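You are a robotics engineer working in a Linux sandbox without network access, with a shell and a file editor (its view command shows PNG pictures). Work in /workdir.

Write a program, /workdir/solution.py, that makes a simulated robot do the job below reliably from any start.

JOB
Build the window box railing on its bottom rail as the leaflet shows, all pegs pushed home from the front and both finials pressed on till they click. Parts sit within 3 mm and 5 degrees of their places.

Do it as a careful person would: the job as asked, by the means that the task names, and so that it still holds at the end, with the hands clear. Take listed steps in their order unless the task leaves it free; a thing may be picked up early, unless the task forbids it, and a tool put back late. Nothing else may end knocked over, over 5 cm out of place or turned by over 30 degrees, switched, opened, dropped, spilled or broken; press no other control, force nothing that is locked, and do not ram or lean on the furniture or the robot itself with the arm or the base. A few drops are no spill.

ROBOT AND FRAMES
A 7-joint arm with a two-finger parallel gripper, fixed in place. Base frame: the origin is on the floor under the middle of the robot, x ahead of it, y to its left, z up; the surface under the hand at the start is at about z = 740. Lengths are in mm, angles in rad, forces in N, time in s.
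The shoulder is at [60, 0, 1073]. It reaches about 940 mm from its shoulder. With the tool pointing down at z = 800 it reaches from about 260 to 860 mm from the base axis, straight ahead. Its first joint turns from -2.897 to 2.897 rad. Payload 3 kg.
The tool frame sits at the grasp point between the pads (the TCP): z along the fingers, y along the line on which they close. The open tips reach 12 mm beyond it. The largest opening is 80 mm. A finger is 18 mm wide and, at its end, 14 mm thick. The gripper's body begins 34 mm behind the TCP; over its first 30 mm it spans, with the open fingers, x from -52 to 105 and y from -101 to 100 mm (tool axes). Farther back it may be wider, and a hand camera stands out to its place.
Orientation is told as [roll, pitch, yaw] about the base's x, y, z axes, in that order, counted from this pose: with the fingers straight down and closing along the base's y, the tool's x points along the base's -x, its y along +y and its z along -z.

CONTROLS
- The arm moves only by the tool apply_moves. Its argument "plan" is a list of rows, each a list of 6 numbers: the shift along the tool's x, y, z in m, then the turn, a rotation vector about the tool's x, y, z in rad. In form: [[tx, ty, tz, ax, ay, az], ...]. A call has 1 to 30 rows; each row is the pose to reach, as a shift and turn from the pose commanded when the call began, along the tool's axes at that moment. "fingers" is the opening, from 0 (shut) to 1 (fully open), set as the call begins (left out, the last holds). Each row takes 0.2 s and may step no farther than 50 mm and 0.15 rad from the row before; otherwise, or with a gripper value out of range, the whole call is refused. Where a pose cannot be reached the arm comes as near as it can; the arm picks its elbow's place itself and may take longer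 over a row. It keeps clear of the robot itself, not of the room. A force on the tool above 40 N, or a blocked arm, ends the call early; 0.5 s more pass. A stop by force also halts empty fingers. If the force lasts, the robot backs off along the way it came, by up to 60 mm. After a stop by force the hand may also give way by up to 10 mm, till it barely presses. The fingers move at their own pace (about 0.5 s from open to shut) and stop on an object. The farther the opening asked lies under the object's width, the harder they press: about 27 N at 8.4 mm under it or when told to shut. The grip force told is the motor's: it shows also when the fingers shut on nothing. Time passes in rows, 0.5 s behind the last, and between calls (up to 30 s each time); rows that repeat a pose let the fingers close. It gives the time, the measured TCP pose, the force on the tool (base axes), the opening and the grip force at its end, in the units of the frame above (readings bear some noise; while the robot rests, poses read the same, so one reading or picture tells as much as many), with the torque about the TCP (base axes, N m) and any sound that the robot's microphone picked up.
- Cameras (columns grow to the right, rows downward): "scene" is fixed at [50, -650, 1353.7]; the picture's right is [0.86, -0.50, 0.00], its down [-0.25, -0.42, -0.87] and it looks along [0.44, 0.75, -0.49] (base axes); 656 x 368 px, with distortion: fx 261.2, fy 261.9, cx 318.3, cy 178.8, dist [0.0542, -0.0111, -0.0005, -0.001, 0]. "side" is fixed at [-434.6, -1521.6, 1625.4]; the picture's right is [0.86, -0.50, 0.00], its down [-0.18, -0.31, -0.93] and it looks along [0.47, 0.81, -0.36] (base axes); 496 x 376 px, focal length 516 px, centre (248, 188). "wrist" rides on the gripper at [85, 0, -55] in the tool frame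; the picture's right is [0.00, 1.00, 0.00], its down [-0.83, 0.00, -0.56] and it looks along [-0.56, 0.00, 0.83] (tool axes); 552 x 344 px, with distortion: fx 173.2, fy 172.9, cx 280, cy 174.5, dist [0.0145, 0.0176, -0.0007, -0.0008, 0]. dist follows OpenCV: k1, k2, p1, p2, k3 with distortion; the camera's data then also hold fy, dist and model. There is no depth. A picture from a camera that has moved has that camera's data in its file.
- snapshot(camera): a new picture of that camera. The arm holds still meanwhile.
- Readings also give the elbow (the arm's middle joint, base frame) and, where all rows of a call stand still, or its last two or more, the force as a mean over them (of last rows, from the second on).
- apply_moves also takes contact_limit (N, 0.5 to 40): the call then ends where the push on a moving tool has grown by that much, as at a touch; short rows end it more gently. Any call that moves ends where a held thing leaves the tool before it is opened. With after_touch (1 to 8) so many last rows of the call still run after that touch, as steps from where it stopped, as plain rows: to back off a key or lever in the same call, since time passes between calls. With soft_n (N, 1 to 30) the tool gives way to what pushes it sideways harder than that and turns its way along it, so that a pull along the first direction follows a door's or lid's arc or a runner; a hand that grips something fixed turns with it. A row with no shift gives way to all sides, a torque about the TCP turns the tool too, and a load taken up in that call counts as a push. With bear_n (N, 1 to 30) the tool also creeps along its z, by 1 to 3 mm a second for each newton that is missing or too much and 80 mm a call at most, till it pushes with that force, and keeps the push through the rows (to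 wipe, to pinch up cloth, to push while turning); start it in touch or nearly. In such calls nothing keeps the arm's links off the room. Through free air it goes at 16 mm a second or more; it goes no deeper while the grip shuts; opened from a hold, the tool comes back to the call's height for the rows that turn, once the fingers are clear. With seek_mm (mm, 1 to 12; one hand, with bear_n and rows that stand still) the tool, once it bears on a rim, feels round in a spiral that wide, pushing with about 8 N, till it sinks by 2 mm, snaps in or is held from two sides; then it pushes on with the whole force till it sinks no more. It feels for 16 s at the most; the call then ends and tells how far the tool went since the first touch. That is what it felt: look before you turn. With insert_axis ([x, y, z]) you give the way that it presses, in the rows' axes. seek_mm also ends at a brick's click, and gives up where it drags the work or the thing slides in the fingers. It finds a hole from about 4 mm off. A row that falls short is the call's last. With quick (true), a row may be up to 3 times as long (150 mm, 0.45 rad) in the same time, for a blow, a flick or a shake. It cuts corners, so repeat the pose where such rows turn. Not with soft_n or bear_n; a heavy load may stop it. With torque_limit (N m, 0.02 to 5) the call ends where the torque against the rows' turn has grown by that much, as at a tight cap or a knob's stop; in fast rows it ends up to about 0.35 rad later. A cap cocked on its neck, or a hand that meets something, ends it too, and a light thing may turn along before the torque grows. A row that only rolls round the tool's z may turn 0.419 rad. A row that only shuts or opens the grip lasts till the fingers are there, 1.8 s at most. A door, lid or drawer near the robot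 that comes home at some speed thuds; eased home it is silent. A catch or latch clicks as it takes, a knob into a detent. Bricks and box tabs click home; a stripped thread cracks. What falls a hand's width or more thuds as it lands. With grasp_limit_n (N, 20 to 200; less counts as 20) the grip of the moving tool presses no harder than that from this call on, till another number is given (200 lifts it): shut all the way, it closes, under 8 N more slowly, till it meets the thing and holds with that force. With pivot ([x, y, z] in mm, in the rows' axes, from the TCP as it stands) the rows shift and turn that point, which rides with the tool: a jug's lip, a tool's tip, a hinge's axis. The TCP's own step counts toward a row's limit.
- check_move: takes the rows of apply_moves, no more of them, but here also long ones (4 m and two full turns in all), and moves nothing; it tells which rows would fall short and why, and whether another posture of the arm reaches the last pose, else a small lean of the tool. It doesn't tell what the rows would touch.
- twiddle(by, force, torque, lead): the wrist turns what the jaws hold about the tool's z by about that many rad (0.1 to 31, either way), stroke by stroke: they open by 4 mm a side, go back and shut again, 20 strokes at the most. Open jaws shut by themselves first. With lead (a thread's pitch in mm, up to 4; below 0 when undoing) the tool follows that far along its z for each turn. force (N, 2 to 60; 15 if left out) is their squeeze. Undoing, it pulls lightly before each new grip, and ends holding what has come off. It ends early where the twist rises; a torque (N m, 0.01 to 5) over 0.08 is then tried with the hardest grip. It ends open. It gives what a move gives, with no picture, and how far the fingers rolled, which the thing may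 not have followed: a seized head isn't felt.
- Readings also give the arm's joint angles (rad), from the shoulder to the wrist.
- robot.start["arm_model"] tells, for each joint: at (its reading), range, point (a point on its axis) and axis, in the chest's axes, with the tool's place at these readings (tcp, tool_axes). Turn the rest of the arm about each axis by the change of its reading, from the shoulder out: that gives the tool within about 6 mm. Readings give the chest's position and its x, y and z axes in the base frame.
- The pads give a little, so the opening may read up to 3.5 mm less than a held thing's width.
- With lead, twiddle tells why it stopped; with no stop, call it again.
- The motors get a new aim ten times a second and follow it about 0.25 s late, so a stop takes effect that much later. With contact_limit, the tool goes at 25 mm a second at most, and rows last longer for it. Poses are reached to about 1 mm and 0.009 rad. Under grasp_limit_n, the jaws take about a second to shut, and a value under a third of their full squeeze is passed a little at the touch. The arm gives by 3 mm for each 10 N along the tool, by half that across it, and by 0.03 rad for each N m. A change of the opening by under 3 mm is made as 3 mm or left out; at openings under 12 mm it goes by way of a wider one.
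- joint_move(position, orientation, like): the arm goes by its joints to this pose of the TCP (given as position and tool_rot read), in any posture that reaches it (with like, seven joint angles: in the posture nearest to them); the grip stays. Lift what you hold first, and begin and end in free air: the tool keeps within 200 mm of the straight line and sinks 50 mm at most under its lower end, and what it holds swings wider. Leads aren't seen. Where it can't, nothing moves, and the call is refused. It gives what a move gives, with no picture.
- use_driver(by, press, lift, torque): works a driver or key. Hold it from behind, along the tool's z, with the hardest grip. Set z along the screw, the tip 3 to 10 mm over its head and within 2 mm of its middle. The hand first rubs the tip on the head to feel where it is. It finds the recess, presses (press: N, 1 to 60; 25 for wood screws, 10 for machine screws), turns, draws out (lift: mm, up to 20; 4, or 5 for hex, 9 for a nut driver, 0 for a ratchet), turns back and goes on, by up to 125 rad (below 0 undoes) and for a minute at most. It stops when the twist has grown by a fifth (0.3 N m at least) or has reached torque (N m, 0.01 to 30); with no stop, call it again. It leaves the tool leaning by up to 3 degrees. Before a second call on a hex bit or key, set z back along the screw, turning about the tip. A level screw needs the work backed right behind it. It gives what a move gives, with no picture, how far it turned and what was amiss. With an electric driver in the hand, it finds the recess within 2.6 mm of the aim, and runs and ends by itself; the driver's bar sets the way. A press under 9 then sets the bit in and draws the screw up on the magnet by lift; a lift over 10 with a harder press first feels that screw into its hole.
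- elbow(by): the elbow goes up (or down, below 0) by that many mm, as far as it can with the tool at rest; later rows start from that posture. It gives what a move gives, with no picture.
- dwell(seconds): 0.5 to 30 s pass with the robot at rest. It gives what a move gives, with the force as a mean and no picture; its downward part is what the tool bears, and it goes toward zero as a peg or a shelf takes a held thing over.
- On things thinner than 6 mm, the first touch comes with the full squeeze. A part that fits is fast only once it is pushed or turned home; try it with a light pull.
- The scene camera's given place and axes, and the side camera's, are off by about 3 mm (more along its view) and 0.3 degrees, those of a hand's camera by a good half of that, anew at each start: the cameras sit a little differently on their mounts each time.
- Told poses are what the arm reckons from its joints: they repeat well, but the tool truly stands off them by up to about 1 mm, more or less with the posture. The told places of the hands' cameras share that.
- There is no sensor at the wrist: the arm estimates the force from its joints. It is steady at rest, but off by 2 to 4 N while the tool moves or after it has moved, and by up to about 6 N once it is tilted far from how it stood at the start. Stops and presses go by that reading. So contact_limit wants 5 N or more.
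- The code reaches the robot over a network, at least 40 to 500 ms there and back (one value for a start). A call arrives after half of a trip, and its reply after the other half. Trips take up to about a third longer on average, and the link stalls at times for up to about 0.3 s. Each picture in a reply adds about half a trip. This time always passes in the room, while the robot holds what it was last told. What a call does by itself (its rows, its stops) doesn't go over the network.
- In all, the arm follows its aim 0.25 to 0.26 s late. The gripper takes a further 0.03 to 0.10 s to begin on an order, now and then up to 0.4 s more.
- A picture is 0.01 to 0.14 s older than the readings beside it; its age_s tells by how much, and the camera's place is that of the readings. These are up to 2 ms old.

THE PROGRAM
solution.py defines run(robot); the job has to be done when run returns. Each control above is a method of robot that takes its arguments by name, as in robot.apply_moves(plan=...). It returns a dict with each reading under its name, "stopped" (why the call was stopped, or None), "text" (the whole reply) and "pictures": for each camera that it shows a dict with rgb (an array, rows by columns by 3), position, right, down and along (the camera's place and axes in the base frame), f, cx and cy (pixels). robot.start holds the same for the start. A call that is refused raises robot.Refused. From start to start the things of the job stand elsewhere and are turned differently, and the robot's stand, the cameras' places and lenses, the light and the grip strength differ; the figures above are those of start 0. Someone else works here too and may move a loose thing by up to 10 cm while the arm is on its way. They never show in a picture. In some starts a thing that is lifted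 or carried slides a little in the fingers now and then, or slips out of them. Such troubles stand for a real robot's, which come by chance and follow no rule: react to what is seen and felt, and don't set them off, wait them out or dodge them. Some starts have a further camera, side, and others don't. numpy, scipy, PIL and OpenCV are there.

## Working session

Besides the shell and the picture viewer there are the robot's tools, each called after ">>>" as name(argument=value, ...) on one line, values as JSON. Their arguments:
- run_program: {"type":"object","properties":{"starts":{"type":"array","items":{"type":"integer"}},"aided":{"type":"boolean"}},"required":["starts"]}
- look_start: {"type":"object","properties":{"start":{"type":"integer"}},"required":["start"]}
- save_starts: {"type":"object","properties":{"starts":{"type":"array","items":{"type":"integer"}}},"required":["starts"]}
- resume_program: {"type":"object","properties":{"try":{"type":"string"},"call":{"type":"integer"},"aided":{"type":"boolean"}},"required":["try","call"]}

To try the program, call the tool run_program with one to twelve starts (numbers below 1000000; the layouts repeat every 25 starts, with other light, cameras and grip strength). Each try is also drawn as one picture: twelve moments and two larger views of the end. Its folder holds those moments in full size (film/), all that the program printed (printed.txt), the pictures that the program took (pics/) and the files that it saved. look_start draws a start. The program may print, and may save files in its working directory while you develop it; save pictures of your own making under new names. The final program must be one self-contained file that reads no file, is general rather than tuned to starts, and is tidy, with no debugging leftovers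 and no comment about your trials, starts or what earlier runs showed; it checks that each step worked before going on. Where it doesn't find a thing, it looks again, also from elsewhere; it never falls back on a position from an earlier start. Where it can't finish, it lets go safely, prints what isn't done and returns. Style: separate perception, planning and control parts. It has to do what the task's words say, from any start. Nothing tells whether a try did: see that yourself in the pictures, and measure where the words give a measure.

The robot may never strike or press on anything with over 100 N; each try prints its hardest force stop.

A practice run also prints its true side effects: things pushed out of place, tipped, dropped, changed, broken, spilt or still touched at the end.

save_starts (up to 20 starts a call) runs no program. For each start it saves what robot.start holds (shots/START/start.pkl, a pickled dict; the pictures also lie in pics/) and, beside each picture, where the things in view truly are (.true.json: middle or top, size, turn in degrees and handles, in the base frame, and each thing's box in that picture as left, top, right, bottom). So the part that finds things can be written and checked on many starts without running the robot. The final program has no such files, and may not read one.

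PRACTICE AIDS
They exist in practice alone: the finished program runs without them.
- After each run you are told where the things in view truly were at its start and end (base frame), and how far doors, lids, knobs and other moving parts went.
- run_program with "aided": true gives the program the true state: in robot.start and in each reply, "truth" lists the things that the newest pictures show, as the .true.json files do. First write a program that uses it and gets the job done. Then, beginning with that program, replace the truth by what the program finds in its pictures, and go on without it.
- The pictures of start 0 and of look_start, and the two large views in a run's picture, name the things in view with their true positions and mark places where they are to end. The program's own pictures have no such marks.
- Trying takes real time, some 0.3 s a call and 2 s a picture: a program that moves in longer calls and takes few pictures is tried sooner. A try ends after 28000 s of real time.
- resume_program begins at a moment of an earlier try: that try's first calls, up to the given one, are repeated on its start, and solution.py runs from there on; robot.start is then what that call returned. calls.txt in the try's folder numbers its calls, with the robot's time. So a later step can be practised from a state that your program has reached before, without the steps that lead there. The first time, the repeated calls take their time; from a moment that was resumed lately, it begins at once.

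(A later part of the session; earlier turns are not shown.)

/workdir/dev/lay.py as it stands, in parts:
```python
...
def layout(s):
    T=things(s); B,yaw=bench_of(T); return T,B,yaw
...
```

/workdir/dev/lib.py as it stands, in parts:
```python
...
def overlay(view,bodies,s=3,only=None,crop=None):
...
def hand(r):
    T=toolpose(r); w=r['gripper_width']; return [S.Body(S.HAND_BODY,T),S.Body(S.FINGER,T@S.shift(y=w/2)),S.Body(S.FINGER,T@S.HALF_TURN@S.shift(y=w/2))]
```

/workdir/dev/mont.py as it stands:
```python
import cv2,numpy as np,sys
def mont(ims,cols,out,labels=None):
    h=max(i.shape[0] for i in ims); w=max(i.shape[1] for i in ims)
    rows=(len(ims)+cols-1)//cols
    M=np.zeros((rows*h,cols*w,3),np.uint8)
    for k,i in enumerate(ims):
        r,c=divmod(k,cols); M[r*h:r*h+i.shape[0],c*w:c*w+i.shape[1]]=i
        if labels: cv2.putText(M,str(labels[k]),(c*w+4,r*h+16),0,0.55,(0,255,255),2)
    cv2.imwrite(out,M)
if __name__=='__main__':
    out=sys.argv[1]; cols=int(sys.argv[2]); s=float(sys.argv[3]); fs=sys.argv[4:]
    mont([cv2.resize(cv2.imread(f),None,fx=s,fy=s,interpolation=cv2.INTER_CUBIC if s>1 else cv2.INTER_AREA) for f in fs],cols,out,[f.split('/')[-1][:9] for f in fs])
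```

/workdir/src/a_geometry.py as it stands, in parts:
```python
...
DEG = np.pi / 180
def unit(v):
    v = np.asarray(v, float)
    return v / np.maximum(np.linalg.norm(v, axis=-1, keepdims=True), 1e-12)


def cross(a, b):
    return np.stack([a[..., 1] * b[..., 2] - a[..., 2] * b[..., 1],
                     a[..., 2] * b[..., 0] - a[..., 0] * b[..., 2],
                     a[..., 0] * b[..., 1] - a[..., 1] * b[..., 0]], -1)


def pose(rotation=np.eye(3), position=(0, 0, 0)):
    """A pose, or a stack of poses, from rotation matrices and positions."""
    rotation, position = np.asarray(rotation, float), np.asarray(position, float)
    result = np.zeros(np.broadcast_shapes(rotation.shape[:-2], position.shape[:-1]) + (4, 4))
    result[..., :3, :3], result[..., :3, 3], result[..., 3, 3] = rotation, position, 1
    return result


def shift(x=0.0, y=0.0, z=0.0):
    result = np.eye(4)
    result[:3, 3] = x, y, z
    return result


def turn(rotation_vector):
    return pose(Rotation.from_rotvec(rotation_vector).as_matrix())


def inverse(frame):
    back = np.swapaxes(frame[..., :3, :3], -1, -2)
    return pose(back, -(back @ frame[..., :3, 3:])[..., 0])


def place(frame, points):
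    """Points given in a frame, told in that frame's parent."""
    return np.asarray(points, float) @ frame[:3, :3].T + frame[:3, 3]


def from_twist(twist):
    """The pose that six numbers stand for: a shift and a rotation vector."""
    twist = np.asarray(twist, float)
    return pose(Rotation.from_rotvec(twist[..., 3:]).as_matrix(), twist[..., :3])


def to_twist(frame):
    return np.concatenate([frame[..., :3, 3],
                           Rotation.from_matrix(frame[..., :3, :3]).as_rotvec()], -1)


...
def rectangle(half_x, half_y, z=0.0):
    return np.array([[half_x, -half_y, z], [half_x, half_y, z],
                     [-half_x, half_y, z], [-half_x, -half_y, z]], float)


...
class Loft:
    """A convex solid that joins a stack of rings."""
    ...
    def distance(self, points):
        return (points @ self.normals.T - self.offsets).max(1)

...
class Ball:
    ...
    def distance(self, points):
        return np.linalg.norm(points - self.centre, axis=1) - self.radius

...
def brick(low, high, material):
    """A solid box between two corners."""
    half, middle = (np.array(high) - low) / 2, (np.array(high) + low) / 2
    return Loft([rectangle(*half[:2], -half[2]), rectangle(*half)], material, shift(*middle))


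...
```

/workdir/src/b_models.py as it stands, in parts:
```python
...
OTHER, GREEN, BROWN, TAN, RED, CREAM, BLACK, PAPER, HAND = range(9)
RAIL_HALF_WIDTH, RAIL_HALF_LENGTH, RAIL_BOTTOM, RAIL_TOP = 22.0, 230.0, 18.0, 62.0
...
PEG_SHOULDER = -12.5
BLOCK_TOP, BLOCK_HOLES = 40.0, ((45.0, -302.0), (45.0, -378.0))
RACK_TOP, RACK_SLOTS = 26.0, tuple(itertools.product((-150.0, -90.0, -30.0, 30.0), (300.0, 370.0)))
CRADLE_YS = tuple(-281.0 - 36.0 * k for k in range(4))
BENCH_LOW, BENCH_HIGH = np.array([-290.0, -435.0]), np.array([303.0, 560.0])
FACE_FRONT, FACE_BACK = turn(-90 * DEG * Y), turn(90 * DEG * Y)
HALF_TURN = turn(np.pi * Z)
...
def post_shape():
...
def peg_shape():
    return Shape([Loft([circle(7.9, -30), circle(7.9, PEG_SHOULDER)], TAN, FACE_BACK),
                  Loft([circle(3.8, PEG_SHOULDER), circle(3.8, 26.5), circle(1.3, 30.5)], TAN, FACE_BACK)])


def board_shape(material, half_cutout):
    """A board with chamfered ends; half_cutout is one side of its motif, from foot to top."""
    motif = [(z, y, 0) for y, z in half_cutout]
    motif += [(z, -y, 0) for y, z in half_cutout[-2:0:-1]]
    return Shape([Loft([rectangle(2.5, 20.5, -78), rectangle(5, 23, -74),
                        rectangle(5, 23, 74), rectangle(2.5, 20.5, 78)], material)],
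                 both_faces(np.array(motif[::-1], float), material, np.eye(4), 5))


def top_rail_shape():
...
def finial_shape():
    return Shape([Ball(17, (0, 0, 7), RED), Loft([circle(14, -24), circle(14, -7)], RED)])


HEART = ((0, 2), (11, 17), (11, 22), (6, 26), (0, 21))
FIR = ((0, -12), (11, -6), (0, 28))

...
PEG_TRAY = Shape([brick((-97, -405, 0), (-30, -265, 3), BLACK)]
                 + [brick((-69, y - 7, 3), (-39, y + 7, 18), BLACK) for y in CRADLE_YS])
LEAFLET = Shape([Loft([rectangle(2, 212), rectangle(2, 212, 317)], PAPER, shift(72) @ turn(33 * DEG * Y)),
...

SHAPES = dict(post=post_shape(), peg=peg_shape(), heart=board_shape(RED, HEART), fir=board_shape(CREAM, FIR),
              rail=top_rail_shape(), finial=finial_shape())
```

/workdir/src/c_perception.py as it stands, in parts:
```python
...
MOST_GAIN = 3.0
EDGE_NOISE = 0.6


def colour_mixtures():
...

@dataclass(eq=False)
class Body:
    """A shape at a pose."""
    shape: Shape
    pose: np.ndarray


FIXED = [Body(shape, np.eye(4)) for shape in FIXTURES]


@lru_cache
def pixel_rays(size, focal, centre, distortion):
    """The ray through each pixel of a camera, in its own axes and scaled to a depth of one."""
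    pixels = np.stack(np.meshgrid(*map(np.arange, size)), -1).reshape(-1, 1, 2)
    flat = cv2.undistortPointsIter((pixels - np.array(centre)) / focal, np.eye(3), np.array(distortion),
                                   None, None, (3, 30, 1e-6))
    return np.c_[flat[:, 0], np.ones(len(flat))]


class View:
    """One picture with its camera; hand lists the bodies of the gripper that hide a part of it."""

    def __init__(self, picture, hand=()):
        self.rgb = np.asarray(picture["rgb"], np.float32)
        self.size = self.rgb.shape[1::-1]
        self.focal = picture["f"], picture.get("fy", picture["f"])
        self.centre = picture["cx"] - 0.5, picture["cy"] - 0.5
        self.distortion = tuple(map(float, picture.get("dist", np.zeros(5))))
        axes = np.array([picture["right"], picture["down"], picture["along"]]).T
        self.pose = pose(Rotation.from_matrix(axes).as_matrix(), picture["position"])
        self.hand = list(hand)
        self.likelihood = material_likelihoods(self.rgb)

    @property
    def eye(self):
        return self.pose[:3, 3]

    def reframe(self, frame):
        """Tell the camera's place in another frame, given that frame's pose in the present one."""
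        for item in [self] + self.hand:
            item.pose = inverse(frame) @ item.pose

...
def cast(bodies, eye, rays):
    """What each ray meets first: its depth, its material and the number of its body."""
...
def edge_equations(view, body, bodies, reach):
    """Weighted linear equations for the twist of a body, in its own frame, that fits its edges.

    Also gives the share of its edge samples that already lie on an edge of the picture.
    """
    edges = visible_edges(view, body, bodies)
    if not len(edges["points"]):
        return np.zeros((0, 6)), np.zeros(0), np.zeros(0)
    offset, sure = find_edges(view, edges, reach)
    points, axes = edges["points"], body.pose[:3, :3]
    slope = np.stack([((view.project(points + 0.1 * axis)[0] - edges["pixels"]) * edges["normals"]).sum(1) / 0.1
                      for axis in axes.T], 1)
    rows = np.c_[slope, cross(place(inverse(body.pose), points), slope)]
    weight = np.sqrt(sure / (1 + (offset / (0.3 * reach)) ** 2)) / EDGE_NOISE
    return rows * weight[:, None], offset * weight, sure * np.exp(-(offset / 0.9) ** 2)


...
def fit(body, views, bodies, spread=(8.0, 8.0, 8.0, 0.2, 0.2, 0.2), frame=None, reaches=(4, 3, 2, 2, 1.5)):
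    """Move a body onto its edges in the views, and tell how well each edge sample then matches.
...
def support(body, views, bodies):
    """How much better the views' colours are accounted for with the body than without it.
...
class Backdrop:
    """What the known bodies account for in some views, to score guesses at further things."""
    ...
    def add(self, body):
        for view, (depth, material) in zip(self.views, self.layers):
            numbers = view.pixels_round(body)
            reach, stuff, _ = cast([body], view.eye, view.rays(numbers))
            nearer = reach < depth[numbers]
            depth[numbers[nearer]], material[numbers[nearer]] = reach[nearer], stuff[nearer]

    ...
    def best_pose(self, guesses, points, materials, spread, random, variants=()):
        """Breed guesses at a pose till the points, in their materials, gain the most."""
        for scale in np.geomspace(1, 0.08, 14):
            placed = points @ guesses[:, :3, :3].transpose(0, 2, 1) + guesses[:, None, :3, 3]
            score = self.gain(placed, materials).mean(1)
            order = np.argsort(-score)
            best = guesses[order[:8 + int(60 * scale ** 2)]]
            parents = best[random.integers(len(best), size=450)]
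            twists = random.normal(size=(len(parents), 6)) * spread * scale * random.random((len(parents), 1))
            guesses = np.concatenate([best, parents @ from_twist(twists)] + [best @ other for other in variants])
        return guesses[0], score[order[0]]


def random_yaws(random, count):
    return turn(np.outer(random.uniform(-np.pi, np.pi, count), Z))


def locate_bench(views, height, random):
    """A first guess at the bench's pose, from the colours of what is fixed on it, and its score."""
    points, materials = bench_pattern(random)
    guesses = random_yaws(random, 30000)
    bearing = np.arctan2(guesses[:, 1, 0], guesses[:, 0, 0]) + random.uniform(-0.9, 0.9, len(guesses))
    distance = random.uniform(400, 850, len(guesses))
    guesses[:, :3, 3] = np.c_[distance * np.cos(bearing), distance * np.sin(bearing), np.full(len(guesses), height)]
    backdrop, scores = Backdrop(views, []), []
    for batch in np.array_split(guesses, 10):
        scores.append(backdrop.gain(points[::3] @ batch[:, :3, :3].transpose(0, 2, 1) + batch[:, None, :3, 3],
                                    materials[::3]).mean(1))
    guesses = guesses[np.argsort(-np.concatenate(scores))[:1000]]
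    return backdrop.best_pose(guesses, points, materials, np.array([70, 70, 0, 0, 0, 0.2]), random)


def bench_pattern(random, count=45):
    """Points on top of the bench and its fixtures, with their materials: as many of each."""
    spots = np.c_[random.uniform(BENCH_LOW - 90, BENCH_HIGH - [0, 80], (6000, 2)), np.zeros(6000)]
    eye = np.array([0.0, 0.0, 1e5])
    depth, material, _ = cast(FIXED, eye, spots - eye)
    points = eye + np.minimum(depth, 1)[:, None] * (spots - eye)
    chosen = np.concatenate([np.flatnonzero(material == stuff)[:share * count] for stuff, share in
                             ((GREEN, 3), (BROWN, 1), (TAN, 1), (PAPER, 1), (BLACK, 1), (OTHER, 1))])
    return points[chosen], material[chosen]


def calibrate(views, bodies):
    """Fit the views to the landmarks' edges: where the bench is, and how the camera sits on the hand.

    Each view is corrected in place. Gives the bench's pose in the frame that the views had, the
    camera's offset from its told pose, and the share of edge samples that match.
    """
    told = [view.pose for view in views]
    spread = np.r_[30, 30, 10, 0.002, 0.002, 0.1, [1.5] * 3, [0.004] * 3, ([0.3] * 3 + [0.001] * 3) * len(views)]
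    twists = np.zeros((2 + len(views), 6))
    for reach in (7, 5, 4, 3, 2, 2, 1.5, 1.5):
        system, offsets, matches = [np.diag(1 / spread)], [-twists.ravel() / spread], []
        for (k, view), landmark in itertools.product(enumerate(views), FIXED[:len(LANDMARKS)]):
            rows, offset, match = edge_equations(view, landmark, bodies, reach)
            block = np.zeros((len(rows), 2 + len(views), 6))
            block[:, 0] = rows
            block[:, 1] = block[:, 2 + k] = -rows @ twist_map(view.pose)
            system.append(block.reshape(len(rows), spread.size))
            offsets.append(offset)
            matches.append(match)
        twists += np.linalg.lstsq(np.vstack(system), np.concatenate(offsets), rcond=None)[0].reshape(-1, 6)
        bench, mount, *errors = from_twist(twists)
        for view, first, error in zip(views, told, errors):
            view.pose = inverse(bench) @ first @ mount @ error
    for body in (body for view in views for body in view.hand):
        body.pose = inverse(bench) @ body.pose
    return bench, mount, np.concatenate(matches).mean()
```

```bash
cd /workdir; python - <<'E'
s=open('src/b_models.py').read()
i=s.index('SHAPES = dict(')
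s=s[:i]+'''
def turns_about(axis, count):
    return turn(np.outer(np.arange(count) * 2 * np.pi / count, axis))


def pinches(closing, width, centres, depths, step=10):
    """Grasps that close along one axis of a part, from all sides round it.

    Each is the tool's pose in the part's frame, the width between the pads, and how far
    short of the centre the tool stays.
    """
    level = pose(np.array([cross(closing, Z), closing, Z]).T)
    return [(shift(*centre) @ level @ spin @ shift(z=-depth), width, depth)
            for centre in centres for depth in depths for spin in turns_about(Y, 360 // step)]


@dataclass(eq=False)
class Kind:
    """A kind of part in the kit."""
    name: str
    count: int
    shape: Shape
    boxes: Boxes            # its bulk, for keeping clear of it
    symmetries: np.ndarray  # the turns that leave it as it is
    lookalikes: list        # the changes of pose that leave it nearly as it is
    rests: list             # the attitudes in which it stays on a level top
    grasps: list


UPSIDE_DOWN, ON_ITS_SIDE = turn(np.pi * X), turn(90 * DEG * X)
POST = Kind(
    "post", 2, post_shape(),
    Boxes.between(((-17, -17, -67.5), (17, 17, 55.5)), ((-8, -11, -100.5), (8, 11, 86)), ((-5, -5, 86), (5, 5, 100.5))),
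    turns_about(Z, 2),
    [flip @ roll for flip in (np.eye(4), shift(z=-12) @ UPSIDE_DOWN) for roll in turns_about(Z, 4)[:2]][1:],
    [FACE_FRONT, ON_ITS_SIDE, np.eye(4)],
    pinches(X, 34, np.outer([-52, -34, -16, 0, 14, 28, 42], Z), (0, 7, 12))
    + pinches(Y, 34, np.outer([-52, -34, -16, 0, 14, 28, 42], Z), (0, 7, 12))
    + pinches(X, 16, [72 * Z], (0, 5)) + pinches(Y, 22, [72 * Z], (0, 5)))
PEG = Kind(
    "peg", 4, peg_shape(),
    Boxes.between(((-30, -8, -8), (PEG_SHOULDER, 8, 8), 7), ((PEG_SHOULDER, -4, -4), (30.5, 4, 4), 4)),
    turns_about(X, 24), [HALF_TURN], [turn(5 * DEG * Y)],
    pinches(Y, 16, np.outer([-21, -25], X), (0, 3.5, 7), step=5))
HEART, FIR = (Kind(
    name, count, board_shape(material, motif), Boxes.between(((-5, -23, -78), (5, 23, 78))),
    turns_about(Z, 2), [UPSIDE_DOWN], [FACE_FRONT, np.eye(4)],
    pinches(X, 10, [66 * Z], (0, 4)) + pinches(Y, 46, np.outer([66, 45, 0], Z), (0, 8)))
    for name, count, material, motif in (("heart board", 4, RED, HEART_MOTIF), ("fir board", 3, CREAM, FIR_MOTIF)))
TOP_RAIL = Kind(
    "top rail", 1, top_rail_shape(),
    Boxes.between(((-RAIL_HALF_WIDTH, -RAIL_HALF_LENGTH, -15), (RAIL_HALF_WIDTH, RAIL_HALF_LENGTH, 15))),
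    turns_about(Z, 2), [], [np.eye(4)],
    pinches(X, 44, np.outer([-24, 0, 24], Y), (0, 6), step=15))
FINIAL = Kind(
    "finial", 2, finial_shape(),
    Boxes.between(((-17, -17, -10), (17, 17, 24), 17), ((-14, -14, -24), (14, 14, -7), 5)),
    turns_about(Z, 24), [], [np.eye(4), turn(85 * DEG * Y)],
    pinches(Y, 34, [7 * Z], (0, 3), step=5))
KINDS = TOP_RAIL, POST, FINIAL, HEART, FIR, PEG


'''
s=s.replace("HEART = ((0, 2), (11, 17), (11, 22), (6, 26), (0, 21))","HEART_MOTIF = ((0, 1), (12.3, 16), (12.3, 23), (6.5, 27.5), (0, 22))").replace("FIR = ((0, -12)","FIR_MOTIF = ((0, -12)")
s=s.replace('''Loft([rectangle(2.5, 20.5, -78), rectangle(5, 23, -74),
                        rectangle(5, 23, 74), rectangle(2.5, 20.5, 78)], material)''','''Loft([rectangle(3.5, 21.5, -78), rectangle(5, 23, -75),
                        rectangle(5, 23, 75), rectangle(3, 21, 78)], material)''')
s=s.replace("[brick((-69, y - 7, 3), (-39, y + 7, 18), BLACK)","[brick((-66, y - 7, 3), (-38, y + 7, 19), BLACK)")
open('src/b_models.py','w').write(s)
a=open('src/a_geometry.py').read().rstrip('\n')+'''


@dataclass
class Boxes:
    """Boxes with rounded edges: the pose and half size of each one's core, and a radius round it."""
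    poses: np.ndarray
    halves: np.ndarray
    radii: np.ndarray

    @staticmethod
    def between(*corners):
        """Boxes from (low corner, high corner) or (low corner, high corner, radius of the edges)."""
        low, high = (np.array([box[k] for box in corners], float) for k in (0, 1))
        radii = np.array([box[2] if len(box) > 2 else 0.0 for box in corners], float)
        return Boxes(pose(position=(low + high) / 2), (high - low) / 2 - radii[:, None], radii)

    @staticmethod
    def rods(starts, ends, radii):
        along = unit(ends - starts)
        side = unit(cross(along, np.roll(along, 1, -1) * [1, -1, 1] + [0.3, 0.1, 0.2]))
        halves = np.linalg.norm(ends - starts, axis=-1)[..., None] / 2 * Z
        return Boxes(pose(np.stack([side, cross(along, side), along], -1), (starts + ends) / 2), halves, np.array(radii))

    def __add__(self, other):
        return Boxes(*(np.concatenate([mine, theirs]) for mine, theirs in zip(vars(self).values(), vars(other).values())))

    def at(self, frames):
        """The boxes carried to a pose, or to each of a stack of poses."""
        return Boxes(frames[..., None, :, :] @ self.poses, self.halves, self.radii)

    def extents(self):
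        """Half sizes of the upright boxes that hold these."""
        return (abs(self.poses[..., :3, :3]) @ self.halves[..., None])[..., 0] + self.radii[..., None]

    def clearance(self, others, most=15.0):
        """The least gap, up to most, to some other boxes: one figure for each pose of a stack."""
        poses = self.poses.reshape(-1, *self.poses.shape[-3:])
        halves = np.broadcast_to(self.halves, poses.shape[:2] + (3,))
        centres, extents = poses[..., :3, 3], self.extents().reshape(halves.shape) + most
        result = np.full(len(poses), most)
        for frame, half, radius, extent in zip(others.poses, others.halves, others.radii, others.extents()):
            stack, box = np.nonzero((abs(centres - frame[:3, 3]) < extents + extent).all(-1))
            if len(stack):
                gaps = separation(inverse(frame) @ poses[stack, box], halves[stack, box], half)
                np.minimum.at(result, stack, gaps - self.radii[box] - radius)
        return result


def separation(poses, halves, half):
    """Gaps between boxes at these poses and one box at the origin, by separating axes."""
    own = poses[:, :3, :3].transpose(0, 2, 1)
    centres = poses[:, None, :3, 3]
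    nearest = np.clip(centres, -half, half)
    nearest -= centres + np.clip(((nearest - centres) * own).sum(2), -halves, halves)[:, None] @ own
    crossed = cross(own[:, :, None], np.eye(3)).reshape(-1, 9, 3)
    axes = unit(np.concatenate([np.broadcast_to(np.eye(3), own.shape), own, crossed, nearest], 1) + 1e-7)
    reach = abs(axes) @ half + (abs(axes @ poses[:, :3, :3]) * halves[:, None]).sum(2)
    return (abs((axes * centres).sum(2)) - reach).max(1)


'''
open('src/a_geometry.py','w').write(a)
c=open('src/c_perception.py').read()
c=c.replace('''FIXED = [Body(shape''','''@dataclass(eq=False)
class Part(Body):
    """A part of the kit, where it is believed to be."""
    kind: Kind
    built: bool = False


FIXED = [Body(shape''')
c=c.replace('''((GREEN, 3), (BROWN, 1), (TAN, 1), (PAPER, 1), (BLACK, 1), (OTHER, 1))''','''((GREEN, 3), (BROWN, 2), (TAN, 2), (PAPER, 1), (BLACK, 1))''').replace("random.uniform(BENCH_LOW - 90, BENCH_HIGH - [0, 80], (6000, 2))","random.uniform(BENCH_LOW, BENCH_HIGH - [0, 80], (6000, 2))").replace("points = eye + np.minimum(depth, 1)[:, None]","points = eye + depth[:, None]").replace("count=45","count=36")
c+='''def skin_points(shape, random, count=70):
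    """Points just under a shape's surface, with their materials."""
    points = random.uniform(shape.vertices.min(0), shape.vertices.max(0), (60 * count, 3))
    distances = np.array([solid.distance(points) for solid in shape.solids])
    skin = np.flatnonzero(abs(distances.min(0) + 1.5) < 1.2)[:count]
    return points[skin], np.array([solid.material for solid in shape.solids])[distances.argmin(0)[skin]]


def settle(part, views, bodies):
    """Fit a part to the views in whichever of its lookalike poses they bear out best."""
    fit(part, views, bodies)
    found, scores = part.pose, []
    for other in [np.eye(4)] + part.kind.lookalikes:
        part.pose = found @ other
        match = fit(part, views, bodies, reaches=(3, 2, 1.5))
        scores.append((support(part, views, bodies)[0] + 12 * (match - 0.35).sum(), part.pose))
    part.pose = max(scores, key=lambda score: score[0])[1]
    return np.array([score[0] for score in scores])


def search(kind, backdrop, bodies, random):
    """The likeliest part of a kind among what the backdrop leaves unexplained."""
    points, materials = skin_points(kind.shape, random)
    spots = np.mgrid[-320:330:9, -470:490:9, 5:100:11].reshape(3, -1).T.astype(float)
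    gain = backdrop.gain(spots, kind.shape.solids[0].material)
    seeds = spots[random.choice(np.argsort(-gain)[:kind.shape.vertices.std(0).max().astype(int) * 12], 3000)]
    guesses = random_yaws(random, len(seeds)) @ np.array(kind.rests)[random.integers(len(kind.rests), size=len(seeds))]
    guesses[:, :3, 3] = seeds - (guesses[:, :3, :3] @ random.choice(points, len(seeds))[..., None])[..., 0]
    lowest = (guesses[:, 2, :3] @ kind.shape.vertices.T).min(1)
    guesses[:, 2, 3] = np.where(random.random(len(seeds)) < 0.5, -lowest, np.maximum(guesses[:, 2, 3], -lowest))
    size = np.linalg.norm(points, axis=1).max()
    spread = np.repeat([5 + size / 8, 0.08 + 14 / size], 3)
    found, score = backdrop.best_pose(guesses, points, materials, spread, random, kind.lookalikes)
    part = Part(kind.shape, found, kind)
    part.score = score
    part.variants = settle(part, backdrop.views, bodies)
    return part


def boards_in_rack(backdrop, bodies):
    """The boards that stand in the rack, told by the colours of their tops."""
    boards = []
    for x, y in RACK_SLOTS:
        frame = shift(x, y, RACK_FLOOR + 78)
        top = place(frame, np.mgrid[0:1, -16:17:4, 62:75:4].reshape(3, -1).T)
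        gains = [backdrop.gain(top, kind.shape.solids[0].material).mean() for kind in (HEART, FIR)]
        if max(gains) > 2.0:
            kind = (HEART, FIR)[np.argmax(gains)]
            boards.append(Part(kind.shape, frame, kind))
            boards[-1].score = gains
    for board in boards:
        fit(board, backdrop.views, bodies + boards, (2.0, 2.0, 0.5, 0.02, 0.04, 0.03), reaches=(2, 1.5))
    return boards


'''
open('src/c_perception.py','w').write(c)
s=open('src/b_models.py').read().replace("RACK_TOP, RACK_SLOTS = 26.0, tuple(","RACK_FLOOR, RACK_TOP = 6.0, 26.0\nRACK_SLOTS = tuple("); open('src/b_models.py','w').write(s)
E
cat > dev/t_survey.py <<'E'
from lib import *
from S import *
from lay import layout
import time
def load(s):
    L=pickle.load(open(f'/workdir/runs/004_start{s}/log.pkl','rb'))
    return L,[View(L[i]['pictures']['wrist'],hand(L[i]['last'])) for i in range(1,8)]
if __name__=='__main__':
  for s in map(int,sys.argv[1:]):
    T,B,yaw=layout(s); t=time.time(); L,V=load(s); rnd=np.random.default_rng(s)
    G=B@from_twist([12,25,0,0,0,.02])
    for v in V: v.reframe(G)
    P,sc=Backdrop(V,[]).best_pose(np.eye(4)[None],*bench_pattern(rnd),np.array([30,30,0,0,0,.06]),rnd); G=G@P
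    for v in V: v.reframe(P)
    e0=to_twist(inverse(B)@G)
    b,m,q=calibrate(V,FIXED); G=G@b
    print('==',s,e0[[0,1]].round(),round(e0[5]/DEG,1),'cal',to_twist(inverse(B)@G)*[1,1,1,1e3,1e3,1e3],'mount',to_twist(m)*[1,1,1,1e3,1e3,1e3],round(q,2),round(time.time()-t,1)); t=time.time()
    bd=Backdrop(V,FIXED); parts=boards_in_rack(bd,FIXED)
    for p in parts: bd.add(p)
    print(len(parts),'boards',min(max(p.score) for p in parts).round(1),max(min(p.score) for p in parts).round(1))
    names={'post':'railing post'}
    for k in KINDS:
        for n in range(k.count+1-sum(p.kind is k for p in parts)):
            p=search(k,bd,FIXED+parts,rnd); su,ar=support(p,V,FIXED+parts); mt=fit(p,V,FIXED+parts,reaches=(1.5,))
            C=np.array([place(inverse(B),t['centre']) for t in T if t['name']==names.get(k.name,k.name)]); d=C-p.pose[:3,3]; d=d[np.linalg.norm(d,axis=1).argmin()]
            real=sum(q.kind is k for q in parts)<k.count
            print(f"  {'' if real else 'X'}{k.name[:6]} {p.score:.1f} su {su/max(ar,1):.2f} ar {ar} m {mt.mean():.2f} d {np.linalg.norm(d):.1f}",(p.variants-p.variants.max()).round() if real and len(p.variants)>1 else '',end=';')
            if real and su>0.5*ar: parts.append(p); bd.add(p)
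        print()
    print(round(time.time()-t,1))
    pickle.dump((G,[(p.kind.name,p.pose) for p in parts]),open(f'/workdir/dev/lay{s}.pkl','wb'))
E
cd dev; export OMP_NUM_THREADS=1 OPENBLAS_NUM_THREADS=1; (python t_survey.py 0 1 > ../v/o1 2>&1 & python t_survey.py 2 9 > ../v/o2 2>&1; wait; cat ../v/o1 ../v/o2)
```

```text
== 0 [ -1. -13.] 0.5 cal [ 2.34 -1.58  0.47  0.39 -2.61 -2.5 ] mount [-0.44 -1.87 -0.39 -1.07 -0.52  8.61] 0.71 2.2
7 boards 3.0 0.0
  top ra 18.9 su 2.87 ar 45501 m 0.57 d 43.8 ;  Xtop ra 5.2 su 0.77 ar 14065 m 0.11 d 263.1 ;
  post 13.1 su 2.30 ar 10150 m 0.19 d 19.8 [-337.    0. -211. -248.];  post 10.7 su 2.67 ar 6820 m 0.67 d 1.2 [    0. -1100. -1273. -1867.];  Xpost 5.7 su 0.68 ar 4889 m 0.19 d 431.3 ;
  finial 13.8 su 2.70 ar 2310 m 0.72 d 0.7 ;  finial 12.9 su 2.73 ar 1857 m 0.85 d 0.6 ;  Xfinial 7.2 su 1.59 ar 970 m 0.33 d 517.3 ;
  Xheart  2.5 su 0.86 ar 1981 m 0.57 d 152.9 ;
  Xfir bo 1.5 su 0.59 ar 321 m 0.56 d 232.6 ;
  peg 14.7 su 2.86 ar 931 m 0.88 d 1.4 [    0. -1963.];  peg 15.2 su 2.69 ar 1024 m 0.84 d 1.3 [    0. -1897.];  peg 14.7 su 2.85 ar 977 m 0.88 d 1.3 [    0. -1965.];  peg 14.4 su 2.76 ar 1031 m 0.85 d 0.8 [    0. -1972.];  Xpeg 8.6 su 1.74 ar 688 m 0.44 d 132.2 ;
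9.4
== 1 [-8.  5.] 1.0 cal [-0.   -1.03 -0.46  0.11 -1.56  0.16] mount [-0.43 -0.68 -0.85 -3.04 -0.43 -3.51] 0.81 1.9
7 boards 3.0 0.0
  top ra 16.5 su 2.84 ar 39563 m 0.79 d 0.2 ;  Xtop ra 4.7 su 1.38 ar 15959 m 0.13 d 281.3 ;
  post 15.9 su 1.93 ar 18869 m 0.39 d 16.5 [-2214.     0. -2019.  -277.];  post 9.9 su 2.77 ar 6419 m 0.81 d 0.3 [    0. -1334. -1137. -2298.];  Xpost 3.1 su 1.63 ar 2437 m 0.26 d 577.5 ;
  finial 13.4 su 2.82 ar 2018 m 0.76 d 0.3 ;  finial 11.7 su 2.80 ar 1774 m 0.75 d 0.5 ;  Xfinial 2.3 su 0.12 ar 3971 m 0.39 d 458.8 ;
  Xheart  1.5 su 0.20 ar 2098 m 0.44 d 243.7 ;
  Xfir bo 8.7 su 1.99 ar 5290 m 0.14 d 419.3 ;
  peg 16.5 su 2.73 ar 1222 m 0.89 d 1.3 [    0. -2762.];  peg 14.4 su 2.81 ar 949 m 0.88 d 1.8 [    0. -2319.];  peg 14.4 su 2.79 ar 1038 m 0.85 d 1.4 [    0. -2166.];  peg 14.3 su 2.76 ar 971 m 0.90 d 1.4 [    0. -2386.];  Xpeg 5.3 su 2.17 ar 100 m 0.38 d 338.2 ;
8.6
== 2 [-1. -2.] -0.3 cal [-0.52 -0.56 -1.19  0.93  1.15  0.59] mount [-1.04 -0.28  0.4   5.16  0.97  2.43] 0.79 2.1
7 boards 3.0 0.0
  top ra 16.4 su 2.63 ar 38616 m 0.58 d 18.2 ;  Xtop ra 6.5 su 0.56 ar 41240 m 0.15 d 140.9 ;
  post 20.4 su 2.92 ar 13131 m 0.82 d 0.6 [    0. -4836. -2701. -6505.];  post 14.9 su 2.66 ar 12394 m 0.71 d 1.1 [    0. -1980. -1448. -3105.];  Xpost 2.9 su 0.49 ar 3554 m 0.25 d 68.5 ;
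  finial 14.5 su 2.66 ar 2293 m 0.76 d 0.7 ;  finial 11.8 su 2.71 ar 1697 m 0.78 d 0.5 ;  Xfinial 3.0 su -0.64 ar 2202 m 0.36 d 93.7 ;
  Xheart  0.7 su -0.03 ar 936 m 0.60 d 14.4 ;
  Xfir bo 2.9 su 0.32 ar 2786 m 0.14 d 762.5 ;
  peg 14.6 su 2.90 ar 913 m 0.91 d 1.2 [    0. -1829.];  peg 14.7 su 2.87 ar 1015 m 0.81 d 0.4 [    0. -1805.];  peg 10.4 su 2.30 ar 793 m 0.83 d 0.8 [    0. -1351.];  peg 9.0 su 2.93 ar 556 m 0.88 d 0.9 [   0. -792.];  Xpeg 6.8 su 0.89 ar 972 m 0.27 d 138.3 ;
9.0
== 9 [-1.  3.] 0.8 cal [ 0.8  -0.24 -1.49 -1.75  1.    0.52] mount [ 1.05 -0.45  0.34 -0.45 -4.55  9.99] 0.81 1.8
7 boards 3.0 0.0
  top ra 15.7 su 2.47 ar 39659 m 0.60 d 16.4 ;  Xtop ra 4.8 su 0.11 ar 24112 m 0.14 d 167.0 ;
  post 20.7 su 2.84 ar 13429 m 0.73 d 0.6 [-2313. -5017.     0. -3192.];  post 10.5 su 2.58 ar 8437 m 0.75 d 1.8 [-3470. -1602. -1999.     0.];  Xpost 2.6 su 1.68 ar 1553 m 0.29 d 605.4 ;
  finial 14.7 su 2.75 ar 2330 m 0.79 d 0.2 ;  finial 14.5 su 2.70 ar 2480 m 0.47 d 3.5 ;  Xfinial 2.7 su -0.01 ar 1123 m 0.50 d 519.1 ;
  Xheart  0.4 su 2.58 ar 23 m 0.74 d 2.7 ;
  Xfir bo 6.7 su 1.56 ar 2681 m 0.20 d 829.1 ;
  peg 16.7 su 2.83 ar 1167 m 0.85 d 0.4 [    0. -2236.];  peg 14.8 su 2.92 ar 1011 m 0.84 d 0.9 [    0. -2021.];  peg 15.1 su 2.98 ar 935 m 0.91 d 1.6 [    0. -2344.];  peg 15.0 su 2.99 ar 978 m 0.88 d 1.4 [    0. -2278.];  Xpeg 4.4 su 1.86 ar 154 m 0.43 d 586.4 ;
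8.3
```

```bash
cd /workdir; python - <<'E'
c=open('src/c_perception.py').read()
c=c.replace('''        for scale in np.geomspace(1, 0.08, 14):''','''        for scale in np.geomspace(1, 0.12, 18):''')
c=c.replace('''            twists = random.normal(size=(len(parents), 6)) * spread * scale * random.random((len(parents), 1))
''','''            twists = random.normal(size=(len(parents), 6)) * spread * scale * random.random((len(parents), 6)) ** 3
''').replace("size=450","size=350")
c=c.replace("spread = np.repeat([5 + size / 8, 0.08 + 14 / size], 3)","spread = np.repeat([10 + size / 4, 0.1 + 30 / size], 3)")
c=c.replace('''    """Points just under a shape's surface, with their materials."""
    points = random.uniform(shape.vertices.min(0), shape.vertices.max(0), (60 * count, 3))
''','''    """Points just under a shape's surface, more of them toward its ends, with their materials."""
    low, high = shape.vertices.min(0), shape.vertices.max(0)
    shares = np.where(high - low > 100, random.beta(0.5, 0.5, (90 * count, 3)), random.random((90 * count, 3)))
    points = low + shares * (high - low)
''')
c=c.replace("np.array([70, 70, 0, 0, 0, 0.2])","np.array([150, 150, 0, 0, 0, 0.4])")
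c=c.replace('''def calibrate(views, bodies):''','''def calibrate(views, bodies, mount=np.eye(4)):''')
c=c.replace('''    told = [view.pose for view in views]
''','''    told = [view.pose @ inverse(mount) for view in views]
''').replace('''    twists = np.zeros((2 + len(views), 6))
''','''    twists = np.zeros((2 + len(views), 6))
    twists[1] = to_twist(mount)
''')
open('src/c_perception.py','w').write(c)
t=open('dev/t_survey.py').read()
t=t.replace("np.array([30,30,0,0,0,.06])","np.array([60,60,0,0,0,.12])").replace("k.count+1-sum","k.count-sum")
t=t.replace("    print(round(time.time()-t,1))\n","""    L,V=load(s)
    for v in V: v.reframe(G); v.pose=v.pose@m
    b,m,q=calibrate(V,FIXED+parts,m); G=G@b
    print('  cal2',to_twist(inverse(B)@G)*[1,1,1,1e3,1e3,1e3],'mount',to_twist(m)*[1,1,1,1e3,1e3,1e3],round(q,2),round(time.time()-t,1))
""").replace("""print(f"  {'' if real""","""(su<2.5*ar or mt.mean()<.65 or np.linalg.norm(d)>2.5) and print(f"  {'' if real""").replace("        print()\n","").replace("    print(len(parts),'boards',min(max(p.score) for p in parts).round(1),max(min(p.score) for p in parts).round(1))\n","    if len(parts)!=7: print('BOARDS',len(parts))\n")
open('dev/t_survey.py','w').write(t)
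E
cd dev; export OMP_NUM_THREADS=1 OPENBLAS_NUM_THREADS=1; (python t_survey.py 0 1 2 3 4 5 > ../v/o1 2>&1 & python t_survey.py 6 7 8 9 10 11 > ../v/o2 2>&1; wait; cat ../v/o1 ../v/o2 | sed 's/  */ /g')
```

```text
== 0 [ -1. -11.] 0.6 cal [ 2.45 -1.7 0.05 0.15 -2.67 -2.76] mount [-0.01 -1.94 -0.27 -0.95 -2.05 8.75] 0.72 2.2
 top ra 16.9 su 2.87 ar 43876 m 0.66 d 8.4 ; cal2 [ 2.56 -1.76 0. 0.13 -2.98 -2.86] mount [ 0.07 -1.81 -0.26 -0.73 -2.41 8.79] 0.82 6.9
== 1 [-8. 5.] 1.1 cal [-0. -1.03 -0.46 0.11 -1.56 0.16] mount [-0.43 -0.68 -0.85 -3.04 -0.43 -3.51] 0.81 1.8
 post 14.8 su 1.97 ar 19583 m 0.63 d 1.0 [ 0. -2960. -2215. -5161.]; post 9.9 su 2.50 ar 6489 m 0.44 d 14.3 [-959. -86. -863. 0.]; cal2 [ 0.01 -1.01 -0.47 0.3 -1.92 0.18] mount [-0.45 -0.76 -0.82 -3.25 -0.33 -3.48] 0.9 6.6
== 2 [-1. -2.] -0.3 cal [-0.52 -0.56 -1.19 0.94 1.16 0.58] mount [-1.04 -0.28 0.4 5.16 0.97 2.44] 0.79 1.8
 post 19.9 su 2.74 ar 13101 m 0.41 d 27.5 [-2062. 0. -2136. -649.]; peg 12.1 su 1.70 ar 947 m 0.42 d 29.5 [ 0. -1039.]; peg 13.0 su 2.40 ar 979 m 0.81 d 0.5 [ 0. -1448.]; peg 11.8 su 2.31 ar 793 m 0.82 d 0.8 [ 0. -1375.]; peg 11.3 su 0.88 ar 847 m 0.35 d 200.6 [ 0. -110.]; cal2 [-0.57 -0.5 -1.2 1.09 1.32 0.61] mount [-1.06 -0.32 0.4 5.12 1.15 2.43] 0.86 6.5
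== 3 [-1. 1.] 0.6 cal [ 0.19 0.15 -1.64 -0.01 0.67 -0.01] mount [-1.07 -0.93 -0.39 -1.99 1.52 0.92] 0.78 1.8
 post 16.9 su 2.34 ar 19476 m 0.72 d 0.8 [ 0. -2458. -2897. -5323.]; post 5.9 su 2.35 ar 3646 m 0.30 d 27.0 [ 0. -151. -24. -93.]; cal2 [ 0.15 0.17 -1.66 0.08 0.73 -0.02] mount [-1.09 -0.96 -0.38 -1.99 1.62 0.97] 0.9 6.5
== 4 [0. 1.] -0.2 cal [ 0.2 -1.38 0.57 -1.1 1.37 0. ] mount [-0.93 1.16 0.89 -0.56 -1.25 3.81] 0.71 1.7
 finial 9.8 su 2.50 ar 1976 m 0.64 d 1.3 ; cal2 [ 0.15 -1.4 0.48 -1.26 2.1 0.05] mount [-0.93 1.14 0.94 -0.49 -1.27 3.79] 0.78 6.6
== 5 [-6. -1.] 1.0 cal [ 0.33 -1.42 -0.58 -0.68 0.18 0.03] mount [-2.08 0.7 1.33 -1.84 0.9 0.07] 0.78 1.7
 cal2 [ 0.35 -1.41 -0.66 -0.73 0.39 -0.02] mount [-2.09 0.72 1.39 -1.76 0.93 0.13] 0.85 6.2
== 6 [ 1. -5.] -0.1 cal [ 0.61 -0.79 -1.1 -0.64 -0.31 0.01] mount [ 0.03 0.04 0.55 0.04 3.87 -0.7 ] 0.84 2.0
 post 9.0 su 2.25 ar 11468 m 0.79 d 0.5 [-2322. 0. -3916. -2494.]; cal2 [ 0.6 -0.76 -1.06 -0.52 -0.73 0.03] mount [ 0.02 -0.01 0.53 -0.07 3.92 -0.75] 0.91 7.2
== 7 [ -4. -18.] 0.3 cal [ -1.21 -16.68 1.23 2.21 -1.29 2.05] mount [ 0.59 0.89 -0.54 2.79 -2.04 1.42] 0.49 2.0
 top ra 14.2 su 2.73 ar 39172 m 0.82 d 18.3 ; post 15.6 su 2.65 ar 10257 m 0.60 d 17.1 [-1141. -2889. 0. -1514.]; post 15.2 su 2.75 ar 8011 m 0.55 d 17.9 [-136. -796. 0. -384.]; finial 14.6 su 2.87 ar 2038 m 0.77 d 17.8 ; finial 14.3 su 2.83 ar 2258 m 0.73 d 16.8 ; peg 16.9 su 2.76 ar 1087 m 0.78 d 17.3 [ 0. -1910.]; peg 14.8 su 2.90 ar 1033 m 0.77 d 16.6 [ 0. -1759.]; peg 14.9 su 2.94 ar 976 m 0.80 d 17.0 [ 0. -1990.]; peg 15.0 su 2.90 ar 924 m 0.79 d 17.2 [ 0. -1977.]; cal2 [ -2.4 -13.65 1.18 4.95 -1.5 2.93] mount [ 0.79 -0.17 -0.87 5.1 -1.88 1.66] 0.56 6.5
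== 8 [ 2. -1.] 0.1 cal [-1.45 -0.35 -0.34 0.1 2.17 0.02] mount [ 0.74 -1.71 0.76 3.36 -2.35 -0.63] 0.81 1.7
 cal2 [-1.51 -0.33 -0.35 0.09 2.7 -0.04] mount [ 0.72 -1.7 0.73 3.45 -2.26 -0.54] 0.88 6.4
== 9 [-1. 3.] 0.6 cal [ 0.8 -0.24 -1.47 -1.74 1. 0.51] mount [ 1.05 -0.44 0.33 -0.45 -4.55 10. ] 0.81 1.7
 cal2 [ 0.78 -0.22 -1.49 -1.78 1.08 0.56] mount [ 1.08 -0.44 0.33 -0.39 -4.59 9.9 ] 0.88 6.2
== 10 [-1. 6.] 0.4 cal [ 0.17 0.77 -0.97 0.17 0.83 1.1 ] mount [-1.79 -1.03 -0.39 0.73 -1.42 -1.13] 0.76 1.6
 post 14.1 su 2.10 ar 16005 m 0.62 d 1.1 [-2273. 0. -3137. -2201.]; post 12.2 su 1.82 ar 17159 m 0.66 d 0.8 [-1456. 0. -4536. -3370.]; cal2 [ 0.14 0.79 -1. 0.38 0.81 1.15] mount [-1.82 -1.04 -0.35 0.84 -1.32 -1.15] 0.88 6.3
== 11 [ 1. -14.] -0.7 cal [-0.28 -8.63 -0.12 3.84 -0.89 2.68] mount [ 0.94 -1.22 -0.75 2.43 3.03 -1.33] 0.53 1.8
 top ra 15.8 su 2.74 ar 40934 m 0.60 d 27.9 ; post 20.5 su 2.88 ar 13353 m 0.67 d 12.1 [ 0. -3867. -1570. -5312.]; post 13.4 su 2.47 ar 11129 m 0.48 d 9.7 [ -605. -1183. 0. -537.]; finial 11.8 su 2.86 ar 1574 m 0.72 d 9.6 ; finial 10.3 su 2.79 ar 1892 m 0.68 d 8.9 ; peg 14.2 su 2.52 ar 1029 m 0.67 d 11.6 [ 0. -1493.]; peg 14.1 su 2.51 ar 970 m 0.71 d 12.0 [ 0. -1710.]; peg 13.6 su 2.48 ar 918 m 0.65 d 11.6 [ 0. -1546.]; peg 9.5 su 1.45 ar 911 m 0.38 d 117.6 [ 0. -240.]; cal2 [ 0.66 1.3 -0.42 1.27 -1.53 2.33] mount [ 0.77 -1.78 -0.83 -2.21 0.89 -1.97] 0.88 6.4
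```

```bash
cd /workdir; python - <<'E'
c=open('src/c_perception.py').read()
i=c.index('def settle('); j=c.index('def search(')
c=c[:i]+'''def settle(part, views, bodies, slide=0.0):
    """Fit a part to the views in whichever of its lookalike poses they bear out best.

    It may be out by slide along its length, where edges alone would not draw it home.
    """
    def merit(guess, weight=12):
        part.pose = guess
        match = np.concatenate([edge_equations(view, part, bodies, 2.5)[2] for view in views])
        return support(part, views, bodies)[0] + weight * (match - 0.35).sum()

    def fitted(guess):
        part.pose = guess
        fit(part, views, bodies)
        return part.pose

    found, results = fitted(part.pose), []
    length = np.eye(3)[np.ptp(part.shape.vertices, axis=0).argmax()]
    for other in [np.eye(4)] + part.kind.lookalikes:
        results.append(fitted(max((found @ other @ shift(*(way * length)) for way in np.arange(-slide, slide + 1, 6.0)),
                                  key=merit)))
    scores = np.array([merit(result) for result in results])
    part.pose = results[scores.argmax()]
    return scores


'''+c[j:]
c=c.replace("part.variants = settle(part, backdrop.views, bodies)","part.variants = settle(part, backdrop.views, bodies, 30.0 * (size > 60))")
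i=c.index('def bench_pattern('); j=c.index('def calibrate(')
c=c[:i]+'''def bench_pattern(random, count, margin):
    """Points on top of the bench and its fixtures, with their materials: as many of each material.

    They lie within a margin of a change of colour.
    """
    spots = np.stack(np.meshgrid(*map(np.arange, BENCH_LOW - 9, BENCH_HIGH - 80, (3, 3)), [0.0]), -1)[:, :, 0]
    eye = np.array([0.0, 0.0, 1e5])
    depth, material, _ = cast(FIXED, eye, spots.reshape(-1, 3) - eye)
    colours, width = material.reshape(spots.shape[:2]), 1 + 2 * int(margin / 3)
    near = (ndimage.maximum_filter(colours, width) != ndimage.minimum_filter(colours, width)).ravel()
    chosen = np.concatenate([random.choice(np.flatnonzero(near & (material == stuff)), share * count // 9)
                             for stuff, share in ((GREEN, 3), (BROWN, 2), (TAN, 2), (PAPER, 1), (BLACK, 1))])
    return eye + depth[chosen, None] * (spots.reshape(-1, 3)[chosen] - eye), material[chosen]


'''+c[j:]
c=c.replace("points, materials = bench_pattern(random)","points, materials = bench_pattern(random, 330, 200)")
open('src/c_perception.py','w').write(c)
t=open('dev/t_survey.py').read()
t=t.replace("*bench_pattern(rnd)","*bench_pattern(rnd,600,12)")
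open('dev/t_survey.py','w').write(t)
E
cd dev; export OMP_NUM_THREADS=1 OPENBLAS_NUM_THREADS=1; (python t_survey.py 0 1 2 3 4 5 > ../v/o1 2>&1 & python t_survey.py 6 7 8 9 10 11 > ../v/o2 2>&1; wait; cat ../v/o1 ../v/o2 | sed 's/  */ /g; s/mount [^]]*]//g; s/cal \[[^]]*]//')
```

```text
== 0 [ 1. -0.] -0.1   0.76 2.7
 top ra 17.4 su 2.88 ar 45244 m 0.59 d 41.7 ; cal2 [ 2.55 -1.76 -0.02 0.12 -2.86 -2.88]  0.82 11.8
== 1 [-2. 0.] -0.2   0.82 2.5
 post 14.4 su 1.97 ar 19554 m 0.65 d 1.0 [ 0. -2627. -2306. -4875.]; cal2 [ 0.01 -1.01 -0.47 0.3 -1.92 0.18]  0.9 11.8
== 2 [-1. 2.] -0.1   0.79 2.4
 peg 11.8 su 2.30 ar 797 m 0.82 d 0.7 [ 0. -1359.]; cal2 [-0.57 -0.51 -1.2 1.08 1.34 0.62]  0.86 11.6
== 3 [-0. 5.] 0.1   0.77 2.2
 post 17.7 su 2.34 ar 19471 m 0.72 d 0.8 [ 0. -2442. -2956. -5343.]; post 6.0 su 2.50 ar 3395 m 0.50 d 28.6 [-171. -551. 0. -346.]; cal2 [ 0.15 0.17 -1.66 0.08 0.75 -0.02]  0.9 10.8
== 4 [-2. 0.] 0.2   0.71 2.2
 finial 9.6 su 2.50 ar 1975 m 0.65 d 1.4 ; cal2 [ 0.15 -1.4 0.48 -1.26 2.09 0.05]  0.78 10.8
== 5 [-2. -1.] 0.1   0.78 2.3
 cal2 [ 0.35 -1.41 -0.66 -0.73 0.4 -0.02]  0.85 10.6
== 6 [-2. -2.] -0.1   0.84 2.6
 post 9.8 su 2.25 ar 11464 m 0.79 d 0.5 [-2164. 0. -3702. -2147.]; cal2 [ 0.6 -0.76 -1.06 -0.53 -0.75 0.03]  0.91 11.1
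== 7 [-3. 3.] 0.3   0.84 2.4
 post 15.0 su 2.60 ar 8701 m 0.52 d 9.9 [ -207. -1033. 0. -580.]; cal2 [-0.17 0.14 -0.17 0.34 -1.72 1.19]  0.92 11.3
== 8 [-1. 1.] -0.3   0.81 2.4
 cal2 [-1.51 -0.33 -0.35 0.09 2.71 -0.04]  0.88 11.7
== 9 [-2. 1.] 0.4   0.81 2.4
 cal2 [ 0.78 -0.22 -1.49 -1.79 1.09 0.56]  0.88 10.3
== 10 [-2. 4.] 0.0   0.76 2.2
 post 13.9 su 2.11 ar 15920 m 0.68 d 1.0 [ 0. -2125. -1927. -3562.]; post 12.8 su 1.81 ar 17162 m 0.66 d 0.8 [ 0. -1627. -3382. -4703.]; cal2 [ 0.14 0.79 -0.99 0.38 0.81 1.14]  0.88 11.7
== 11 [-0. 1.] -0.2   0.84 2.2
 top ra 15.8 su 2.76 ar 40711 m 0.61 d 39.6 ; post 19.4 su 2.71 ar 12936 m 0.37 d 13.4 [-2253. -1808. 0. -1568.]; post 12.1 su 2.45 ar 12310 m 0.76 d 0.4 [ 0. -1003. -1745. -2502.]; peg 7.4 su 0.94 ar 691 m 0.53 d 251.7 [-262. 0.]; cal2 [ 0.66 1.27 -0.44 1.02 -1.54 2.33]  0.9 10.7
```

```bash
cd /workdir; python - <<'E'
c=open('src/c_perception.py').read()
c=c.replace("sure * np.exp(-(offset / 0.9) ** 2)","sure * np.exp(-(offset / (0.6 * reach)) ** 2)")
c=c.replace("30.0 * (size > 60))","6.0 * (size // 25) * (size > 60))")
c=c.replace('''    def merit(guess, weight=12):
        part.pose = guess
        match = np.concatenate([edge_equations(view, part, bodies, 2.5)[2] for view in views])
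        return support(part, views, bodies)[0] + weight * (match - 0.35).sum()
''','''    def merit(guess, reach=2.5):
        part.pose = guess
        match = np.concatenate([edge_equations(view, part, bodies, reach)[2] for view in views])
        return support(part, views, bodies)[0] + EDGE_WORTH * (match - 0.35).sum()
''').replace("[merit(result) for","[merit(result, 1.5) for").replace("EDGE_NOISE = 0.6\n","EDGE_NOISE = 0.6\nEDGE_WORTH = 20.0\n")
open('src/c_perception.py','w').write(c)
t=open('dev/t_survey.py').read()
t=t.replace("    L,V=load(s)\n","""    for p in parts:
        if p.kind in (TOP_RAIL,POST):
            var=settle(p,V,FIXED+parts,24); C=np.array([place(inverse(B),t['centre']) for t in T if t['name']==names.get(p.kind.name,p.kind.name)]); print(' again',np.linalg.norm(C-p.pose[:3,3],axis=1).min().round(1),(var-var.max()).round(),end='')
    L,V=load(s)
""")
open('dev/t_survey.py','w').write(t)
E
cd dev; export OMP_NUM_THREADS=1 OPENBLAS_NUM_THREADS=1; (python t_survey.py 0 3 > ../v/o1 2>&1 & python t_survey.py 7 11 > ../v/o2 2>&1; wait; cat ../v/o1 ../v/o2 | sed 's/  */ /g; s/mount [^]]*]//g; s/cal \[[^]]*]//')
cat > t_show.py <<'E'
from t_survey import *
ims=[]
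for s,c,idx in ((3,(212,-247,17),(5,4)),(7,(-6,-249,20),(4,6)),(11,(-90,-230,20),(4,6))):
    G,ps=pickle.load(open(f'lay{s}.pkl','rb')); L,V=load(s); K={k.name:k for k in KINDS}; parts=[Part(K[n].shape,p,K[n]) for n,p in ps]
    for v in V: v.reframe(G)
    calibrate(V,FIXED+parts)
    for i in idx: ims.append(overlay(V[i],FIXED+parts,2.5,only=parts,crop=(c,400,330)))
mont([ims[k] for k in (0,2,4,1,3,5)],3,'/workdir/v/a.png')
E
python t_show.py
```

```text
== 0 [ 1. -0.] -0.1   0.76 2.5
 top ra 17.4 su 2.88 ar 45244 m 0.59 d 41.7 ; again 20.0 [0.] again 0.6 [ 0. -5109. -2751. -6631.] again 0.6 [ 0. -2133. -1570. -3350.] cal2 [ 2.55 -1.76 -0.02 0.11 -2.85 -2.87]  0.82 15.9
== 3 [-0. 5.] 0.1   0.77 2.5
 post 17.7 su 2.34 ar 19471 m 0.72 d 0.8 [ 0. -3750. -3235. -6878.]; post 6.0 su 2.50 ar 3395 m 0.50 d 28.6 [-139. -725. 0. -542.]; again 1.0 [0.] again 0.8 [ 0. -3738. -3240. -6858.] again 6.4 [ 0. -531. -252. -373.] cal2 [ 0.15 0.17 -1.66 0.08 0.75 -0.02]  0.9 16.5
== 7 [-3. 3.] 0.3   0.84 2.5
 post 15.0 su 2.60 ar 8701 m 0.52 d 9.9 [ -274. -1321. 0. -776.]; again 0.9 [0.] again 0.4 [ 0. -4376. -2752. -6631.] again 8.6 [ 0. -474. -739. -1098.] cal2 [-0.17 0.14 -0.17 0.34 -1.72 1.19]  0.92 15.7
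== 11 [-0. 1.] -0.2   0.84 2.4
 top ra 15.8 su 2.76 ar 40711 m 0.61 d 39.6 ; post 19.4 su 2.71 ar 12936 m 0.37 d 13.4 [ -562. -3042. 0. -2621.]; post 12.1 su 2.45 ar 12310 m 0.76 d 0.4 [ 0. -1719. -2395. -3694.]; peg 7.4 su 0.94 ar 691 m 0.53 d 251.7 [-410. 0.]; again 14.8 [0.] again 0.5 [-7560. 0. -9257. -2788.] again 0.4 [ 0. -2514. -2687. -4656.] cal2 [ 0.66 1.27 -0.44 1.02 -1.54 2.33]  0.91 16.3
```

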